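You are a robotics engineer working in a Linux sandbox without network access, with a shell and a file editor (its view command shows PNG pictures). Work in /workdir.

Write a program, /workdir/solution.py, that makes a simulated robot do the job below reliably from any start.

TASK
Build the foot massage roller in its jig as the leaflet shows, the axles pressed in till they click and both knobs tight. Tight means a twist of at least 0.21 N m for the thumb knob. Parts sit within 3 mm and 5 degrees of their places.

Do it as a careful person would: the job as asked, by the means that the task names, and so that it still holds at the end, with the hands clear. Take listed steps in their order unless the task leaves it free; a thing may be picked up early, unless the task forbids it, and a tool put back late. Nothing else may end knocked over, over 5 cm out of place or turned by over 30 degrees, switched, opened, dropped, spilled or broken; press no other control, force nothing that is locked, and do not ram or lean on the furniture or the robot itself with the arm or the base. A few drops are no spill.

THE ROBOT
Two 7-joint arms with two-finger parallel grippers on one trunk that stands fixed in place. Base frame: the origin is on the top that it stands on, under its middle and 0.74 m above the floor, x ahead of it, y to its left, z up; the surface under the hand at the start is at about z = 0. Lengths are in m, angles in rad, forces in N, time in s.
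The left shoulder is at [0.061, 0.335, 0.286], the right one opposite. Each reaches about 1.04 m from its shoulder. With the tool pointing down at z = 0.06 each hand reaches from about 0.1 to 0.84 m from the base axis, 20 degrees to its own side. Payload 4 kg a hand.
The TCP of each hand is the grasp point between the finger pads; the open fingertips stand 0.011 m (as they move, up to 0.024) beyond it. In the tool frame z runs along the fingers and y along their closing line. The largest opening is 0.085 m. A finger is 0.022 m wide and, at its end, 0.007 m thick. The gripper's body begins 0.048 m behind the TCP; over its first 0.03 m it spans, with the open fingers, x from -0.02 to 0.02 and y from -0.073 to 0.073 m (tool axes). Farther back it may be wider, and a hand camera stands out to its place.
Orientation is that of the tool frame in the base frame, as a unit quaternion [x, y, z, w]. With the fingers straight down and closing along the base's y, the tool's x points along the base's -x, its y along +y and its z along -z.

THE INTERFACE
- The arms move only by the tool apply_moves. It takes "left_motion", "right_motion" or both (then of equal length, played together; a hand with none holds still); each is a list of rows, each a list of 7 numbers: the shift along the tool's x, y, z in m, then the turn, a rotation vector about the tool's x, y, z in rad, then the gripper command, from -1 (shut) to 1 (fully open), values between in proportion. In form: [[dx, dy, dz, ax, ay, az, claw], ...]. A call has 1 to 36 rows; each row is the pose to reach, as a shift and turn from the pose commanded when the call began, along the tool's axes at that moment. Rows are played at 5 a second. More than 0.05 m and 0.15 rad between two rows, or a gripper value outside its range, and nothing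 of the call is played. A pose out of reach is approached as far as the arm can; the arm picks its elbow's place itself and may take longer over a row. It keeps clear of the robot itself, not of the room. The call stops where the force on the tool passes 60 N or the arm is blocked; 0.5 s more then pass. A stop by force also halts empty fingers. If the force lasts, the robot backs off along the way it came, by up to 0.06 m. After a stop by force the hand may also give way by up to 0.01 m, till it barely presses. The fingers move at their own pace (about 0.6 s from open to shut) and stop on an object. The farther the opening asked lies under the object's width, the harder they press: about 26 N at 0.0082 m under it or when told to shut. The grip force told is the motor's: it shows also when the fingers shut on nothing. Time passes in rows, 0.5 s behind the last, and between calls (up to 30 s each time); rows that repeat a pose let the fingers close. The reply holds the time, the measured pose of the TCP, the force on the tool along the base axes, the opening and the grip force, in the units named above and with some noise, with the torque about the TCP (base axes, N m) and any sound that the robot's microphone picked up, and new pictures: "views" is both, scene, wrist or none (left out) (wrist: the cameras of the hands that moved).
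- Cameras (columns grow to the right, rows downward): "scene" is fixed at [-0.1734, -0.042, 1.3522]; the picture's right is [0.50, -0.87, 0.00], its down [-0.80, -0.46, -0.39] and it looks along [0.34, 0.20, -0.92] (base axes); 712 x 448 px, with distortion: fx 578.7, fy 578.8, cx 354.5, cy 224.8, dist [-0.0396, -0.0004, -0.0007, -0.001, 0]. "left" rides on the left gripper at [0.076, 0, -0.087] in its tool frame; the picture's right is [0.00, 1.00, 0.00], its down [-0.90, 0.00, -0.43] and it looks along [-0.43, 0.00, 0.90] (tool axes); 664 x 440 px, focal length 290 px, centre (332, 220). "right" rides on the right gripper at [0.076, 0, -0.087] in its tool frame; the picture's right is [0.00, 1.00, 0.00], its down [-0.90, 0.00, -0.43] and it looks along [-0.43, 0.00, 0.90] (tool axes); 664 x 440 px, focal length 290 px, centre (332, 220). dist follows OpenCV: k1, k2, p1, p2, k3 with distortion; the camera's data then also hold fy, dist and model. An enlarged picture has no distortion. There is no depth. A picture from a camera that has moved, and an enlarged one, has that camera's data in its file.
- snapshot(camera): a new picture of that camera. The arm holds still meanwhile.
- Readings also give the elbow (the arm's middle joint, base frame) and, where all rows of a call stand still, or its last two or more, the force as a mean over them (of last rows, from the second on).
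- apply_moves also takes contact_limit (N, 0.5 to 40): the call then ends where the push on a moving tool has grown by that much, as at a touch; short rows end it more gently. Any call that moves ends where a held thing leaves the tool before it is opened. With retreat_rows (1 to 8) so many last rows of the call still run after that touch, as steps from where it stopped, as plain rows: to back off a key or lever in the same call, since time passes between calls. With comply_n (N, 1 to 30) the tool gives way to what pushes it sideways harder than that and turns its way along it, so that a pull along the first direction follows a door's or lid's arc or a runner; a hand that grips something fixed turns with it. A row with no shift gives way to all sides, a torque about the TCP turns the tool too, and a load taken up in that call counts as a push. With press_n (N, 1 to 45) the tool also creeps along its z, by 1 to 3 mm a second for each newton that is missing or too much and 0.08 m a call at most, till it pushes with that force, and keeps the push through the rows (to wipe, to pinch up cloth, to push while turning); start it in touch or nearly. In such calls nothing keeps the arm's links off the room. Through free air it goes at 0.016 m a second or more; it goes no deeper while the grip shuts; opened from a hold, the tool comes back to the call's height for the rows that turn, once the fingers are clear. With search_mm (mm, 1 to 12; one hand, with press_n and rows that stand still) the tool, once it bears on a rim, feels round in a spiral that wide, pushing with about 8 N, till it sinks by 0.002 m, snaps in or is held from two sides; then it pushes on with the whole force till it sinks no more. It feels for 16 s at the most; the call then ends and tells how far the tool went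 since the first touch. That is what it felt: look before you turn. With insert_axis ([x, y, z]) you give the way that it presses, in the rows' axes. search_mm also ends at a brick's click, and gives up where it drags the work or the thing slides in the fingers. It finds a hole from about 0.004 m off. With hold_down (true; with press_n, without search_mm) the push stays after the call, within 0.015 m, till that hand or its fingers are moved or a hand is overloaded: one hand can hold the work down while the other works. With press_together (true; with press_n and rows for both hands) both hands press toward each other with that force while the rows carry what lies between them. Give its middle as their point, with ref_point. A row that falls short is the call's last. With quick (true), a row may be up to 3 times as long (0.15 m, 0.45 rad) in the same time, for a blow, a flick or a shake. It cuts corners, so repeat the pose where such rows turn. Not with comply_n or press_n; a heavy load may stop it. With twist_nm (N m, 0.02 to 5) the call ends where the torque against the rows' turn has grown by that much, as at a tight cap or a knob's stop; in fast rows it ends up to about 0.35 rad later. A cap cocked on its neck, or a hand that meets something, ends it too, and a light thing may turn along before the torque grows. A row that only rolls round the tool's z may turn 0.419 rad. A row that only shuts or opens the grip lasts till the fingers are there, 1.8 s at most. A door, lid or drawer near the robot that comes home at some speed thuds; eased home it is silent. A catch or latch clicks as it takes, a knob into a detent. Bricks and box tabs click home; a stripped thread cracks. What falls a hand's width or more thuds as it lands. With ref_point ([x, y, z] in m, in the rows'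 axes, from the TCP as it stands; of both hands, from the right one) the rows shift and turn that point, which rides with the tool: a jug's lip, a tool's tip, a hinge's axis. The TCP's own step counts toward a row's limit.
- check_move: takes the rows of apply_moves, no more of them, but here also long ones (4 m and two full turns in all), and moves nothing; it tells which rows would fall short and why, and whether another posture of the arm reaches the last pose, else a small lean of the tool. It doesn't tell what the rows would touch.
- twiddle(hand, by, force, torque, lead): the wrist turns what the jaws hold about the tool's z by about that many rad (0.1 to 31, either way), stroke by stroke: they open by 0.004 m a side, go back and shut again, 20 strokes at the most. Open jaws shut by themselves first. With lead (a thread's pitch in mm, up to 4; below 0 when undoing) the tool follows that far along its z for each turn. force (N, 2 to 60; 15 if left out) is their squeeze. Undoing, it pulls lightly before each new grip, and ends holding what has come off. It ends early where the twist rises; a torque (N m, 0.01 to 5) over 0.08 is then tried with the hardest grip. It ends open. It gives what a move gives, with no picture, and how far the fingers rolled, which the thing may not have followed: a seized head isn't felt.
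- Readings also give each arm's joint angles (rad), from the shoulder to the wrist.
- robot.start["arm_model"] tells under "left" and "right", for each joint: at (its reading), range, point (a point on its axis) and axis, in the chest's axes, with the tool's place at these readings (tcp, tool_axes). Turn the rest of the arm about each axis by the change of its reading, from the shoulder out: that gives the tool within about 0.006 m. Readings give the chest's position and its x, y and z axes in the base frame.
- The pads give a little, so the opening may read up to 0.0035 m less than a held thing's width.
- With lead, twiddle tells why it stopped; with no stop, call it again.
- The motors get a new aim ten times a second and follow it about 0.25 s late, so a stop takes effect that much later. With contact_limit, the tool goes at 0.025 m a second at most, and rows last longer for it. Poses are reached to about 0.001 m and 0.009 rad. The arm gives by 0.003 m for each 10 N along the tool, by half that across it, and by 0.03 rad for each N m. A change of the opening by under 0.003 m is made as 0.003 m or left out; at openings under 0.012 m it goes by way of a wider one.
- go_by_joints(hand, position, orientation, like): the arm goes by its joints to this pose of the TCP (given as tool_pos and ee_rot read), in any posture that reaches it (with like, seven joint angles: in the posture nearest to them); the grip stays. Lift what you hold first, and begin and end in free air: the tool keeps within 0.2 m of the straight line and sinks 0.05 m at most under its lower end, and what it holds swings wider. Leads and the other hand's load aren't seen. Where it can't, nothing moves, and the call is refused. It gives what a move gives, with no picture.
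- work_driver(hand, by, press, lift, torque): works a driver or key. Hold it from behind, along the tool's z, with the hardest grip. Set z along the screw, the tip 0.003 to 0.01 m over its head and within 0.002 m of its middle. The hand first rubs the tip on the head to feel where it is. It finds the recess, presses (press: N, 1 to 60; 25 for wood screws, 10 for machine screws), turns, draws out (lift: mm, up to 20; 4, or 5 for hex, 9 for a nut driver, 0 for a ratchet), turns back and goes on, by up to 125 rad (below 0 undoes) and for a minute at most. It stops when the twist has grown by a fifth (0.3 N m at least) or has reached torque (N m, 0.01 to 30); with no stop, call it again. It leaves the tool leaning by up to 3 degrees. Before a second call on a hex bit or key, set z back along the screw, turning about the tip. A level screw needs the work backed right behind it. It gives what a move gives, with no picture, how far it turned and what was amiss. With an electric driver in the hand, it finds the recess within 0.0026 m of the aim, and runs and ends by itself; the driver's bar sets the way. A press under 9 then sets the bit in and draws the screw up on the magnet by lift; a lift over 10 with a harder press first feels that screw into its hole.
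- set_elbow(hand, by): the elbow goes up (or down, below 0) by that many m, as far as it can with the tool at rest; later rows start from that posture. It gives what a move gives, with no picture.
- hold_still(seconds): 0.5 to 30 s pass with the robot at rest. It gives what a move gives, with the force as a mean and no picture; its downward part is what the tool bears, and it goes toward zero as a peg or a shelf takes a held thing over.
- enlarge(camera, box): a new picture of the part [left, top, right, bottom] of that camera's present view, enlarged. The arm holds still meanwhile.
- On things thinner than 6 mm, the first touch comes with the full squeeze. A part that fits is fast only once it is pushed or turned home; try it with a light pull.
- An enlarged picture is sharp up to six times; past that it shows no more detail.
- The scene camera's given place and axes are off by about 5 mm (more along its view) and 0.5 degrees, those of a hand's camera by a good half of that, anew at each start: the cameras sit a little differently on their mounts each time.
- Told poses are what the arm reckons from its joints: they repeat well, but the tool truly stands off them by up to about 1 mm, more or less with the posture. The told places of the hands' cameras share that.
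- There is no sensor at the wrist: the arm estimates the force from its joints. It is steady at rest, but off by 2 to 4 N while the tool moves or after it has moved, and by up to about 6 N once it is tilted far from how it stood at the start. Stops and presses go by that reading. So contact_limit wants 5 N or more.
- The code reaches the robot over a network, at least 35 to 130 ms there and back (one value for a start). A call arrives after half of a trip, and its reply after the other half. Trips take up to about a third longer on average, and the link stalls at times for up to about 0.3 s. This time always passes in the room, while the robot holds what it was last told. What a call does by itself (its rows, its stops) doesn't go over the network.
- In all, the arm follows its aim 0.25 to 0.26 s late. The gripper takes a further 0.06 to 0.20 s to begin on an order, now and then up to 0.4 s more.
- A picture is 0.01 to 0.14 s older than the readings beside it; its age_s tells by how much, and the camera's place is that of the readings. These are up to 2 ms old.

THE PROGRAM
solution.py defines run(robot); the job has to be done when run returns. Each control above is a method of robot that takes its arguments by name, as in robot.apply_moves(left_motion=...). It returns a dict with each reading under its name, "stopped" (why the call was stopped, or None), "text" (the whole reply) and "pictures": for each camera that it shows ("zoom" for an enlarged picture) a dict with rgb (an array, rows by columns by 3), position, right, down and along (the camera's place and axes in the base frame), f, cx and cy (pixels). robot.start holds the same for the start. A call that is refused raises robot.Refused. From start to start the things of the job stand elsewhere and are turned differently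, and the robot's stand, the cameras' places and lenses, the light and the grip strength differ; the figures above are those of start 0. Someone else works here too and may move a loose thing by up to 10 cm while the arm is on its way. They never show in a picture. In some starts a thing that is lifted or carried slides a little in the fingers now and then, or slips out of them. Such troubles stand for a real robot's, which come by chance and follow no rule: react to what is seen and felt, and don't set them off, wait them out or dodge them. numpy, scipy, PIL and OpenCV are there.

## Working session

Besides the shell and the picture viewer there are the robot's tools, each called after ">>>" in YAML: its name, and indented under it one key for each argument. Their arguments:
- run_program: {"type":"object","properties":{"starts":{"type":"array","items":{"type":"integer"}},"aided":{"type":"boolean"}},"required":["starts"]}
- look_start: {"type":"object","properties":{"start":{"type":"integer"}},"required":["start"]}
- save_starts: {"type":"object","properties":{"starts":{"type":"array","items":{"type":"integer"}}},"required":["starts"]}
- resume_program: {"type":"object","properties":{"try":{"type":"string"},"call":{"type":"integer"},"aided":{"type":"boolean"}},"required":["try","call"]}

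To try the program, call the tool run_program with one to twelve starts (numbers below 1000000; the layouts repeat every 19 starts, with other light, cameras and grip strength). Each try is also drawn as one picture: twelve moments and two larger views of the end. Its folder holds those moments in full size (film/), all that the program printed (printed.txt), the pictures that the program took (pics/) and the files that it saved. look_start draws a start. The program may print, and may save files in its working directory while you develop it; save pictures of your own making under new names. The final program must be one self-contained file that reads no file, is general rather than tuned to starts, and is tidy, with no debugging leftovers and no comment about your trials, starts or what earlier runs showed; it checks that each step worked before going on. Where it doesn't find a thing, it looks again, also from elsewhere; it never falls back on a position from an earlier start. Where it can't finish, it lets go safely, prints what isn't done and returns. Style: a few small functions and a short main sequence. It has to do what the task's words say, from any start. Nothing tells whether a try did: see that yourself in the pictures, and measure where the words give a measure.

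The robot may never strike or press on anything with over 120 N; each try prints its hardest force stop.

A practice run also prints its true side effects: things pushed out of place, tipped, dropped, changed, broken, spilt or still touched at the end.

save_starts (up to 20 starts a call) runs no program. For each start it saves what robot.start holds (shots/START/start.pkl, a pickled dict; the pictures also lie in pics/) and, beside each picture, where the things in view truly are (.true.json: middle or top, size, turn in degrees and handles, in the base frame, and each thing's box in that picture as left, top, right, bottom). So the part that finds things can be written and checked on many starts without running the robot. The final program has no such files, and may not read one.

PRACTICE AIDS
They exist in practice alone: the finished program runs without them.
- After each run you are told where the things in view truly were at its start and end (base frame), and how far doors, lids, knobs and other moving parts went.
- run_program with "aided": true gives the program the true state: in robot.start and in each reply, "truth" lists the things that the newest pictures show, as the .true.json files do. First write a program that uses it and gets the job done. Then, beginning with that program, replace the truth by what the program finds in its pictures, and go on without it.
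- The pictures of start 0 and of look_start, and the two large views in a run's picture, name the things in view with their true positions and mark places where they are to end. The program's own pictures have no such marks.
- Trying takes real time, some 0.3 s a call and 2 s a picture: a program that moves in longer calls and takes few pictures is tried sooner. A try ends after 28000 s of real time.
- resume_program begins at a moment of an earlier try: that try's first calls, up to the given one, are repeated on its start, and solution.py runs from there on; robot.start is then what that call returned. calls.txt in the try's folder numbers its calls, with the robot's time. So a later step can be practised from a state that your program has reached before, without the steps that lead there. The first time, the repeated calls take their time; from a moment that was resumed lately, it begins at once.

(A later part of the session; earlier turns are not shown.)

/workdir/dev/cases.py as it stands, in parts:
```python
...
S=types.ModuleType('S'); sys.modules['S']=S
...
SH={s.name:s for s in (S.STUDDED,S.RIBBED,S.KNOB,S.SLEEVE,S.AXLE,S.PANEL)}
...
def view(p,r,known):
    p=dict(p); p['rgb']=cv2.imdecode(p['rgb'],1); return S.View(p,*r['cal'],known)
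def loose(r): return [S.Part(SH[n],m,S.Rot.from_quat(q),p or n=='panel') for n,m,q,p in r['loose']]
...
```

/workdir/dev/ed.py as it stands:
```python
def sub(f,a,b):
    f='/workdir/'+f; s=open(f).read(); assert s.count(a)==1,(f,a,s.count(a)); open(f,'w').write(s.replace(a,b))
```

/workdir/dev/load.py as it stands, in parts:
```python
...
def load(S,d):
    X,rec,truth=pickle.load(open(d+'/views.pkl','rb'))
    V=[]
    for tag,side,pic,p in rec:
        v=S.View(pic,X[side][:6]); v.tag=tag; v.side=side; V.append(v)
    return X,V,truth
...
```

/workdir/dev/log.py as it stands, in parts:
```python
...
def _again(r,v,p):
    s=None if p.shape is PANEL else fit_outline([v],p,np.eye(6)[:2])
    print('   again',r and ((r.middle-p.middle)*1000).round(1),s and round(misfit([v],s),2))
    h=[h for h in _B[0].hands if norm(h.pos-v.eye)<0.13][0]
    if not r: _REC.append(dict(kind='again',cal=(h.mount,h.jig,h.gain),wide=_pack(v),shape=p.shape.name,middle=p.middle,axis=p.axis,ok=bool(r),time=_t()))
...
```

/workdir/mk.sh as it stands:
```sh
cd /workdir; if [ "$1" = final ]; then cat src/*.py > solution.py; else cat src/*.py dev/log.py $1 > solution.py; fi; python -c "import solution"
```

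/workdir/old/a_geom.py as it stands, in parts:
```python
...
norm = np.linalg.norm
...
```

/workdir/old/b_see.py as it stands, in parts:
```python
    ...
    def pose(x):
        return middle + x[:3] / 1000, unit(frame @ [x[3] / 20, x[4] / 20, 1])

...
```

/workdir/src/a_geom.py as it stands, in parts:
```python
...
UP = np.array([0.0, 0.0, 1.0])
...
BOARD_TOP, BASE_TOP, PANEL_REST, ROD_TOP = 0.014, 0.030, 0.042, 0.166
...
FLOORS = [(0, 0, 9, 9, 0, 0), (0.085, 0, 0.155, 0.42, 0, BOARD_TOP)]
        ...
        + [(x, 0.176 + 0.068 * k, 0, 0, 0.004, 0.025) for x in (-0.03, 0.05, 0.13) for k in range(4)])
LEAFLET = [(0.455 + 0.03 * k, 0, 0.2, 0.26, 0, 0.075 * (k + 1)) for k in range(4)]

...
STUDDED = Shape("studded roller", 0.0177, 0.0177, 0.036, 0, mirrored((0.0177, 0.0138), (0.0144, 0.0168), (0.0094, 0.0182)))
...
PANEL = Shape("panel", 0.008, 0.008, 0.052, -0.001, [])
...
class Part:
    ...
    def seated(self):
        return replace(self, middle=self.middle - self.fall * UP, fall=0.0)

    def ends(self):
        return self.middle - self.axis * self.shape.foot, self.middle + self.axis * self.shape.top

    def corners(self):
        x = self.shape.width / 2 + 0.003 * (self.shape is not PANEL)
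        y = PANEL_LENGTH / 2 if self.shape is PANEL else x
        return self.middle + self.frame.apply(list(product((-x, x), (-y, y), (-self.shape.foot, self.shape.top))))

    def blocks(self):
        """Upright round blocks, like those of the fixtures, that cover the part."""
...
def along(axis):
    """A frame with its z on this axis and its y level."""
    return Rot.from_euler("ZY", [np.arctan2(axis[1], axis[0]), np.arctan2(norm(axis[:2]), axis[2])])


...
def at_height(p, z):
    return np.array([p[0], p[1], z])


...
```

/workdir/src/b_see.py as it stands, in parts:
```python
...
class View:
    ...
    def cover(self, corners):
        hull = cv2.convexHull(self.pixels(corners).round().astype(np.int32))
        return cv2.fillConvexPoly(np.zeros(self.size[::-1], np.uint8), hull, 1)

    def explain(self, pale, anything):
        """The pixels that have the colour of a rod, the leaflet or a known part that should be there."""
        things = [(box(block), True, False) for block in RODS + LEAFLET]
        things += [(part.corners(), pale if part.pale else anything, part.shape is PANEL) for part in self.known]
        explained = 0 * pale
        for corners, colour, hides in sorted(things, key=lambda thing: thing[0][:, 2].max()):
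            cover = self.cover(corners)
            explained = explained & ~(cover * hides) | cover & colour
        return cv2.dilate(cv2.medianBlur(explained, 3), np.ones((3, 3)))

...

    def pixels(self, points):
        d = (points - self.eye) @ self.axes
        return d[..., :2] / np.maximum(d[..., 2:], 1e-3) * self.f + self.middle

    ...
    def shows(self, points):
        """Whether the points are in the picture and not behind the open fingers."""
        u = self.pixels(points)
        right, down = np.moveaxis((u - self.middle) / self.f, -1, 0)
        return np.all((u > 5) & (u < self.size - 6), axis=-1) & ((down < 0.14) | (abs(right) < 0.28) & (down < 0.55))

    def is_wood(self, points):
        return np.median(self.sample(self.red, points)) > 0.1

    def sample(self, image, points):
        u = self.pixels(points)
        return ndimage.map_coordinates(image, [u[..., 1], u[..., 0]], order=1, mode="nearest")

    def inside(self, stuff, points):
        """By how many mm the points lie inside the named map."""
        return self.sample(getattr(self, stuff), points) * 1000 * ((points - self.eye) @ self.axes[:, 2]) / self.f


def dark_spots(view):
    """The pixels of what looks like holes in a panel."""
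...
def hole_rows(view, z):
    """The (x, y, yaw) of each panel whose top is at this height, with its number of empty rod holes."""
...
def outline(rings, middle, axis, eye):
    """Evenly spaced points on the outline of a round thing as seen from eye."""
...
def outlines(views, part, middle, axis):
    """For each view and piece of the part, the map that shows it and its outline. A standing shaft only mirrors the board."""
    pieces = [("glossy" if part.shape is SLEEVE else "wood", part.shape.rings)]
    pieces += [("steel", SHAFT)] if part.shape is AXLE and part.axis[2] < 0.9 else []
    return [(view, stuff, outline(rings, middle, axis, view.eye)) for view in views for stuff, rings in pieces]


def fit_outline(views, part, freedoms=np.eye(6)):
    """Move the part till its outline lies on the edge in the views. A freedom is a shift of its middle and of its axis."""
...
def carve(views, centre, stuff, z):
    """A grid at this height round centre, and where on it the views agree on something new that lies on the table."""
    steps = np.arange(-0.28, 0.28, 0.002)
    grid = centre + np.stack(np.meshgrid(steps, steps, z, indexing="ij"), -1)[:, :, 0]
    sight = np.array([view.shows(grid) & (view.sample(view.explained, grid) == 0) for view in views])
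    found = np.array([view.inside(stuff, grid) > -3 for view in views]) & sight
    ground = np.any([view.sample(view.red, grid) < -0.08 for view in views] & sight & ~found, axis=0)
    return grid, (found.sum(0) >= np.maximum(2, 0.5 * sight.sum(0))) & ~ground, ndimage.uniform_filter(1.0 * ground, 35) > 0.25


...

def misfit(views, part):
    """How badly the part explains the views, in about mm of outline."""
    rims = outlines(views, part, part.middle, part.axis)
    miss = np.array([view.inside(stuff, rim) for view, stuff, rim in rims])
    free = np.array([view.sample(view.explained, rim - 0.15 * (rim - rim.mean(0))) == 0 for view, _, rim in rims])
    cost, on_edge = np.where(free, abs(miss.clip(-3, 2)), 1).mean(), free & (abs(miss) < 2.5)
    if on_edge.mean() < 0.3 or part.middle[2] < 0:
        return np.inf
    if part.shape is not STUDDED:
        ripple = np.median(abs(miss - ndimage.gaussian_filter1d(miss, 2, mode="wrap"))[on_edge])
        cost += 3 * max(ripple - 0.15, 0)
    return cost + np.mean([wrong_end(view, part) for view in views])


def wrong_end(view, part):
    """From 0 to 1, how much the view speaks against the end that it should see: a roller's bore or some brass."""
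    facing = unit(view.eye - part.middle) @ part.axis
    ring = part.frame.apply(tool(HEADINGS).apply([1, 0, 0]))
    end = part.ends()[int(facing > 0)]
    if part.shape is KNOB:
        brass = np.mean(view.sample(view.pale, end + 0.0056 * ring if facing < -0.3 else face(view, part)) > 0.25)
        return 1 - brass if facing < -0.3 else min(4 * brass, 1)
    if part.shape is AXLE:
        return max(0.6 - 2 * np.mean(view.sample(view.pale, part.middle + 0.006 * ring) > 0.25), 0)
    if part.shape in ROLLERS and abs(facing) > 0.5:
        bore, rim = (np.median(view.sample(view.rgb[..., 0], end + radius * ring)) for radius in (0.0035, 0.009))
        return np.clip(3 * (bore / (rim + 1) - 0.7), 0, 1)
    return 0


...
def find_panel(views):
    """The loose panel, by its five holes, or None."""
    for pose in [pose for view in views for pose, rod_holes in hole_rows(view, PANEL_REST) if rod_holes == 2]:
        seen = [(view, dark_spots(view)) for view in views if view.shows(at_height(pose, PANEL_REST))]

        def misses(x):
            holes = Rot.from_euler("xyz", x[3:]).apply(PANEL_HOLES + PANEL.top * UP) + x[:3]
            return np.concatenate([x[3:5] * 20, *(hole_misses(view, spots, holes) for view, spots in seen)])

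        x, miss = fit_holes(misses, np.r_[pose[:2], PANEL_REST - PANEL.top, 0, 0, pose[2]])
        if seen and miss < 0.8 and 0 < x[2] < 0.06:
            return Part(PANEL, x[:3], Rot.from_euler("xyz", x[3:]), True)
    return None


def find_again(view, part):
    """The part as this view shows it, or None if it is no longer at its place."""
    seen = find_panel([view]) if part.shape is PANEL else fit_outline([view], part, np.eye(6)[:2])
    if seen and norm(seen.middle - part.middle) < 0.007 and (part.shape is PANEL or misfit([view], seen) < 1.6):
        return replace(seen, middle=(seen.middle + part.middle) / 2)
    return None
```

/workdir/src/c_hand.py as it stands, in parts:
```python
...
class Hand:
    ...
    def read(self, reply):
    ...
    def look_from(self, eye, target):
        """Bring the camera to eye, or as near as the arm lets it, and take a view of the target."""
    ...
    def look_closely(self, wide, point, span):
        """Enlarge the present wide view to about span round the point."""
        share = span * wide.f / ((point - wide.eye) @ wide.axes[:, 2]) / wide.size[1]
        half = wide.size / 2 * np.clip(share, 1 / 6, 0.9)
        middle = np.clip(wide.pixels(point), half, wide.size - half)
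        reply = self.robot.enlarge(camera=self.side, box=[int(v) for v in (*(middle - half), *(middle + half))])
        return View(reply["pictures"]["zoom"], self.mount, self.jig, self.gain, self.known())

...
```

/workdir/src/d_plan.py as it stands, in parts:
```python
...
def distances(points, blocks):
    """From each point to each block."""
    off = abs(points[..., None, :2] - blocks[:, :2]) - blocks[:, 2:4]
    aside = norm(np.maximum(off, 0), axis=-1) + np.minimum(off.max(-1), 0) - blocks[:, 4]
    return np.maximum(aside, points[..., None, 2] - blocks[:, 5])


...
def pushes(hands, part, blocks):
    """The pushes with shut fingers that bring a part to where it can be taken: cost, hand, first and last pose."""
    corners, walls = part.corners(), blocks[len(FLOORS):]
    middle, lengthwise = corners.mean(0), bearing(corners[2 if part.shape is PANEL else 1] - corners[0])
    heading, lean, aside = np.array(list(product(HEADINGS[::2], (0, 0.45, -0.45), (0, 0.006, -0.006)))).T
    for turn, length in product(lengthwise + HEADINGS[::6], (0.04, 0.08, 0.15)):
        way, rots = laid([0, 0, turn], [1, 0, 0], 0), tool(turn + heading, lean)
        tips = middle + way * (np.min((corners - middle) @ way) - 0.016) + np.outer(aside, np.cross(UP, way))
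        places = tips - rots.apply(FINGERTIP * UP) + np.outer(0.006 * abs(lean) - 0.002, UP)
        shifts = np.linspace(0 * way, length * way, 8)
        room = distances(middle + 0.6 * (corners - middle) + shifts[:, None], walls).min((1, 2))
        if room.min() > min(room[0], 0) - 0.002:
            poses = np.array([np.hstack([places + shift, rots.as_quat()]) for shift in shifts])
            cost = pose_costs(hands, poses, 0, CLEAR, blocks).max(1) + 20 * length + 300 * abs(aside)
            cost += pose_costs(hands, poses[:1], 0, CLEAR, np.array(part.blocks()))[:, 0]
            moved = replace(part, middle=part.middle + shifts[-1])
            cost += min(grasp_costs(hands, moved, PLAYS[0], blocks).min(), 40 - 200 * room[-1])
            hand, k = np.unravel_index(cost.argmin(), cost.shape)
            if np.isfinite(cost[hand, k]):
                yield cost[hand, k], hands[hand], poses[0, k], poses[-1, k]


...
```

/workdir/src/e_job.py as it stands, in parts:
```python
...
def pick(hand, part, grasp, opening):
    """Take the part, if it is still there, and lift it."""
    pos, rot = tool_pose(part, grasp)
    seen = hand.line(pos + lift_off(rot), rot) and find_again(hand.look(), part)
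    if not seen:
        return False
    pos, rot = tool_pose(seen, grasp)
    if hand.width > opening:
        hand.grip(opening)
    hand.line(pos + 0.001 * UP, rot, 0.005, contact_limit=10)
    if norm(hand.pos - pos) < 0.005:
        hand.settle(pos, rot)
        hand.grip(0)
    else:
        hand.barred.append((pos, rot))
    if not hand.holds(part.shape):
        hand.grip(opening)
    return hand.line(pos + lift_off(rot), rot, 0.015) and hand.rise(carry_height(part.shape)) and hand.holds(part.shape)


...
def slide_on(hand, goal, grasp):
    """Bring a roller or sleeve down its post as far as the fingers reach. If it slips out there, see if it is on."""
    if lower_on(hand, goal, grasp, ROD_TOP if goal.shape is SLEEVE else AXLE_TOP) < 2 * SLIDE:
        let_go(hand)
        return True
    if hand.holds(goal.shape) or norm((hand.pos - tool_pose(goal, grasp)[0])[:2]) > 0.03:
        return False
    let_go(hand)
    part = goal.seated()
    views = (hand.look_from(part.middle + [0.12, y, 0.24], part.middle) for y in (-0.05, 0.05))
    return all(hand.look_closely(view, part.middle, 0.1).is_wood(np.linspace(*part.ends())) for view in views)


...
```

View /workdir/dev/m.png

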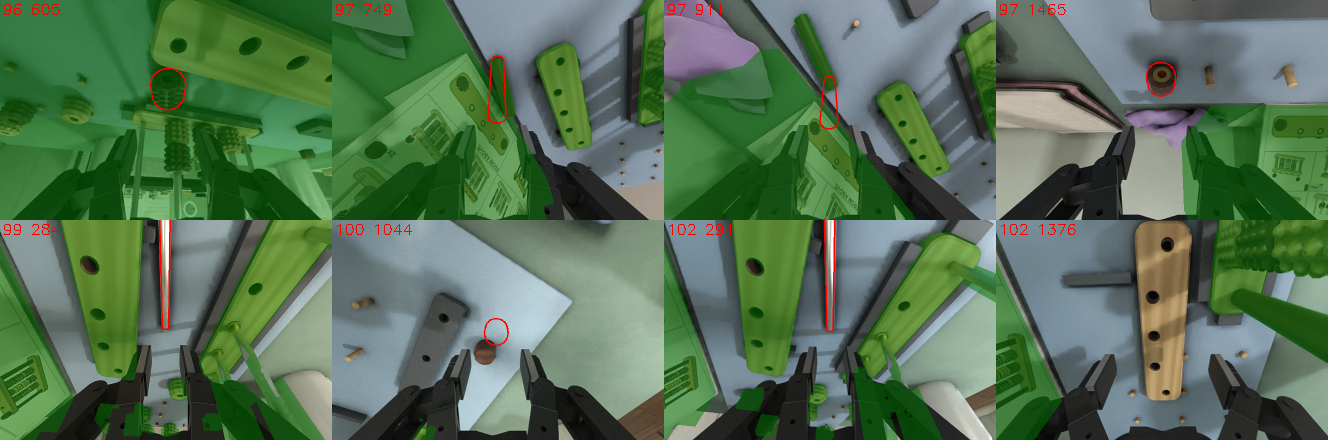

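```bash
cd /workdir/dev; python - <<'E'
from ed import sub
f='src/b_see.py'
sub(f,'''        hull = cv2.convexHull(self.pixels(corners).round().astype(np.int32))
        return cv2.fillConvexPoly(np.zeros(self.size[::-1], np.uint8), hull, 1)
''','''        """The pixels of a box, as far as it lies before the camera."""
        points, blank = np.linspace(corners[:, None], corners, 12), np.zeros(self.size[::-1], np.uint8)
        u = self.pixels(points[self.depth(points) > 0.01]).round().astype(np.int32)
        return cv2.fillConvexPoly(blank, cv2.convexHull(u), 1) if len(u) else blank
''')
sub(f,"RODS + LEAFLET]","RODS + LEAFLET[:1]]")
sub('src/a_geom.py',"LEAFLET = [(0.455 + 0.03 * k, 0, 0.2, 0.26, 0, 0.075 * (k + 1)) for k in range(4)]","LEAFLET = [(0.455 + 0.03 * max(k - 1, 0), 0, 0.2, 0.26, 0, 0.075 * k) for k in range(5)]")
sub(f,'''    def pixels(self''','''    def depth(self, points):
        return (points - self.eye) @ self.axes[:, 2]

    def pixels(self''')
sub(f,"1000 * ((points - self.eye) @ self.axes[:, 2]) / self.f","1000 * self.depth(points) / self.f")
sub('src/c_hand.py',"((point - wide.eye) @ wide.axes[:, 2])","wide.depth(point)")
s=open('/workdir/'+f).read()
a=s.index("def misfit(");b=s.index("def wrong_end(")
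s=s[:a]+'''def misfit(views, part, details=True):
    """How badly the part explains the views, in about mm of outline."""
    rims = outlines(views, part, part.middle, part.axis)
    miss = np.array([view.inside(stuff, rim) for view, stuff, rim in rims])
    free = np.array([view.is_open(rim - 0.15 * (rim - rim.mean(0))) for view, _, rim in rims])
    cost, on_edge = np.where(free, abs(miss.clip(-3, 2)), 1).mean(), free & (abs(miss) < 2.5)
    if not details:
        return cost
    if on_edge.mean() < 0.3 or part.middle[2] < 0:
        return np.inf
    ripple = np.median(abs(miss - ndimage.gaussian_filter1d(miss, 2, mode="wrap"))[on_edge]) * (part.shape is not STUDDED)
    return cost + 3 * max(ripple - 0.15, 0) + np.mean([wrong_end(view, part) for view in views])


'''+s[b:]
open('/workdir/'+f,'w').write(s)
sub(f,'''    def sample(self, image, points):
        u = self.pixels(points)
        return ndimage.map_coordinates(image, [u[..., 1], u[..., 0]], order=1, mode="nearest")
''','''    def is_open(self, points):
        """Whether the points are in the picture where nothing known explains it."""
        return self.sample(self.explained, points, beyond=1) == 0

    def sample(self, image, points, beyond=0):
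        u = self.pixels(points)
        return ndimage.map_coordinates(image, [u[..., 1], u[..., 0]], order=1, cval=beyond)
''')
sub(f,"(view.sample(view.explained, grid) == 0)","view.is_open(grid)")
sub(f,"misfit([view], seen) < 1.6","misfit([view], seen, False) < 1.5")
sub(f,"    for pose in [pose for view in views for pose, rod_holes in hole_rows(view, PANEL_REST) if rod_holes == 2]:\n        seen = [(view, dark_spots(view)) for view in views if view.shows(at_height(pose, PANEL_REST))]",
"    rows = [(z, *row) for view in views for z in (PANEL_REST, BASE_TOP, 2 * PANEL.top) for row in hole_rows(view, z)]\n    for z, pose in [(z, pose) for z, pose, rod_holes in rows if rod_holes == 2]:\n        seen = [(view, dark_spots(view)) for view in views if view.shows(at_height(pose, z))]")
sub(f,"np.r_[pose[:2], PANEL_REST - PANEL.top, 0, 0, pose[2]]","np.r_[pose[:2], z - PANEL.top, 0, 0, pose[2]]")
f='src/d_plan.py'
sub(f,"corners, walls = part.corners(), blocks[len(FLOORS):]","corners, body, walls = part.corners(), np.array(part.blocks()), blocks[len(FLOORS):]")
sub(f,"(0.04, 0.08, 0.15)","(0.04, 0.08, 0.14, 0.2)")
sub(f,"length * way, 8)","length * way, 10)")
sub(f,'''        room = distances(middle + 0.6 * (corners - middle) + shifts[:, None], walls).min((1, 2))
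        if room.min() > min(room[0], 0) - 0.002:''','''        room = distances(body[:, :3] + shifts[:, None], walls).min(1) - part.shape.width / 2
        if np.all(room > np.minimum(room[0], 0) - 0.003):''')
sub(f,"np.array(part.blocks()))[:, 0]","body)[:, 0]")
sub(f,"200 * room[-1])","200 * room[-1].min())")
f='src/e_job.py'
sub(f,'''    if not seen:
        return False''','''    if not seen:
        hand.barred.append((pos, rot))
        return False''')
sub(f,'''    part = goal.seated()
    views = (hand.look_from(part.middle + [0.12, y, 0.24], part.middle) for y in (-0.05, 0.05))
    return all(hand.look_closely(view, part.middle, 0.1).is_wood(np.linspace(*part.ends())) for view in views)
''','''    return is_on(hand, goal.seated())


def is_on(hand, part):
    """Whether wood hides the post just under the height of the part's top."""
    top = part.ends()[1]
    views = (hand.look_closely(hand.look_from(top + [0.15, y, 0.22], top), top, 0.1) for y in (-0.03, 0.03))
    return np.median([view.sample(view.red, top - np.outer([0.01, 0.012, 0.014], UP)) for view in views]) > 0.1
''')
sub('src/b_see.py','''    def is_wood(self, points):
        return np.median(self.sample(self.red, points)) > 0.1

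''','')
sub('dev/log.py',"round(misfit([v],s),2)","round(misfit([v],s,False),2)")
E
cat > t30.py <<'E'
from cases import *
for st in (96,97,99,100,102):
    R=pickle.load(open(f'/workdir/runs/020_start{st}/rec.pkl','rb')); last=None
    for k,r in enumerate(R):
        if r['kind']!='again' or (last is not None and np.linalg.norm(last-r['middle'])<0.004): continue
        last=r['middle']; known=loose([q for q in R[k:] if q['kind']=='survey'][0])
        v=view(r['wide'],r,known); p=S.Part(SH[r['shape']],r['middle'],S.along(r['axis'])); s=S.find_again(v,p)
        print(st,round(r['time']),p.shape.name,s and ((s.middle-p.middle)*1000).round(1),p.shape is S.PANEL or round(S.misfit([v],S.fit_outline([v],p,np.eye(6)[:2]),False),2))
E
python t30.py; python t21.py | tail -n +2;  python t24.py | grep "\.x\|--"
```

```text
96 605 studded roller [-0.7  0.2  0. ] 0.83
97 749 sleeve [-0.1  1.7  0. ] 0.99
97 911 sleeve None 1.45
97 1465 knob [-0.5  0.5  0. ] 0.61
99 284 axle [-0.  -0.1  0. ] 0.73
100 1044 knob None 2.72
102 291 axle [-0.1  0.1  0. ] 0.86
102 1376 panel [-0.3 -0.1  0.2] True
81.2 axle [ 62. -83. 36.] t75 spots 1 rods 1 MISSED
81.5 axle [ -2. -69. 35.] t90 spots 1 rods 1 k0 mis 0.79 -> [0.8 0.9 3.6] t89
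81.8 ribbed [106. 66. 45.] t19 spots 1 rods 0 k0 mis 0.87 -> studded [-0.1 1.9 -3.8] t9
84.0 axle [100. 7. 21.] t91 spots 1 rods 2 k0 mis 1.32 -> [4.7 1.9 2.7] t93
84.2 axle [ 86. -13. 30.] t100 spots 1 rods 2 k0 mis 1.40 -> [ 0.3 6.6 -7.3] t87
85.4 sleeve [ 84. -131. 23.] t90 spots 4 rods 3 MISSED
85.5 axle [70. -3. 21.] t91 spots 2 rods 2 k1 mis 1.21 -> [ 2.5 0.2 10.3] t99
88.2 axle [-67. 23. 23.] t106 spots 0 rods 3 k2 mis 1.55 -> [12. -0.8 4.4] t107
91.5 axle [ 71. -97. 29.] t99 spots 1 rods 3 k0 mis 1.79 -> [-26.2 -11.9 14.7] t167
91.8 ribbed [50. 21. 43.] t13 spots 0 rods 0 MISSED
92.8 ribbed [35. 58. 42.] t16 spots 0 rods 0 MISSED
93.0 axle [111. -23. 43.] t67 spots 0 rods 2 k1 mis 0.89 -> [ 1.5 -2.6 -7.3] t75
93.4 sleeve [ 63. -103. 33.] t80 spots 2 rods 3 k0 mis 1.15 -> [-7.8 -7.3 16. ] t57
94.4 axle [ 50. -49. 29.] t82 spots 0 rods 3 k0 mis 0.68 -> [22.7 44.3 -8.3] t91
80.0 axle [54.0, -32.0, 21.0] [0.02, 1.0, -0.02] -- (11, 'left', [66.0, 50.0, 43.0], [65.0, -30.0, 43.0])
75.x axle [46.0, 3.0, 21.0] [-0.03, 1.0, -0.02] -- (20, 'right', [65.0, -78.0, 43.0], [63.0, 2.0, 43.0])
76.x axle [104.0, -3.0, 21.0] [0.0, -1.0, -0.02] -- (21, 'right', [98.0, 79.0, 43.0], [98.0, -61.0, 43.0])
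81.x knob [55.0, 0.0, 28.0] [0.0, 1.0, 0.0] -- (14, 'left', [64.0, 32.0, 51.0], [64.0, -108.0, 51.0])
82.x knob [55.0, 0.0, 25.0] [0.0, 0.0, 1.0] rest 0.046 0 16
61.x panel [210.0, 100.0, 22.0] [0.0, 1.0, 0.0] -- (11, 'left', [205.0, -38.0, 44.0], [205.0, 162.0, 44.0])
60.x panel [91.0, -10.0, 29.0] [0.0, 1.0, 0.0] -- (12, 'right', [91.0, -139.0, 51.0], [91.0, 1.0, 51.0])
60.x panel [75.0, 0.0, 22.0] [0.0, 1.0, 0.0] -- (41, 'right', [75.0, -129.0, 44.0], [75.0, -89.0, 44.0])
94.5 panel [53.0, 8.0, 37.0] [-0.07, 0.99, -0.07] -- (48, 'right', [43.0, 148.0, 59.0], [46.0, 109.0, 59.0])
84.6 panel [33.0, 3.0, 51.0] [0.0, 0.99, -0.14] -- (51, 'left', [37.0, -136.0, 73.0], [37.0, -96.0, 73.0])
92.6 panel [77.0, 1.0, 37.0] [0.06, 1.0, 0.01] -- (8, 'right', [80.0, -129.0, 59.0], [88.0, 11.0, 59.0])
62.x panel [-110.0, 0.0, 8.0] [0.0, 1.0, 0.0] ok 0.058 0 0
94.7 ribbed  [143.0, 39.0, 27.0] [0.0, 0.0, 1.0] -- None
80.x ribbed  [-58.0, 0.0, 31.0] [0.0, 1.0, 0.0] rest 0.052 0 -58
73.x sleeve [50.0, 0.0, 24.0] [0.0, 1.0, 0.0] -- (16, 'right', [66.0, -71.0, 46.0], [66.0, 9.0, 46.0])
74.x sleeve [-50.0, 0.0, 24.0] [0.0, 1.0, 0.0] -- (48, 'right', [-66.0, -71.0, 46.0], [-66.0, -31.0, 46.0])
72.x sleeve [99.0, 20.0, 24.0] [0.0, 1.0, 0.0] -- (7, 'right', [99.0, -51.0, 46.0], [99.0, 29.0, 46.0])
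71.x sleeve [98.0, 100.0, 24.0] [0.27, 0.96, 0.0] rest 0.036 0 -58
79.x studded [101.0, 0.0, 31.0] [0.0, 1.0, 0.0] -- (45, 'left', [101.0, -34.0, 53.0], [101.0, 6.0, 53.0])
78.x studded [58.0, 0.0, 31.0] [0.0, 1.0, 0.0] -- (9, 'left', [67.0, 39.0, 53.0], [67.0, -101.0, 53.0])
77.x studded [58.0, 0.0, 31.0] [1.0, 0.0, 0.0] ok 0.052 0 -58
```

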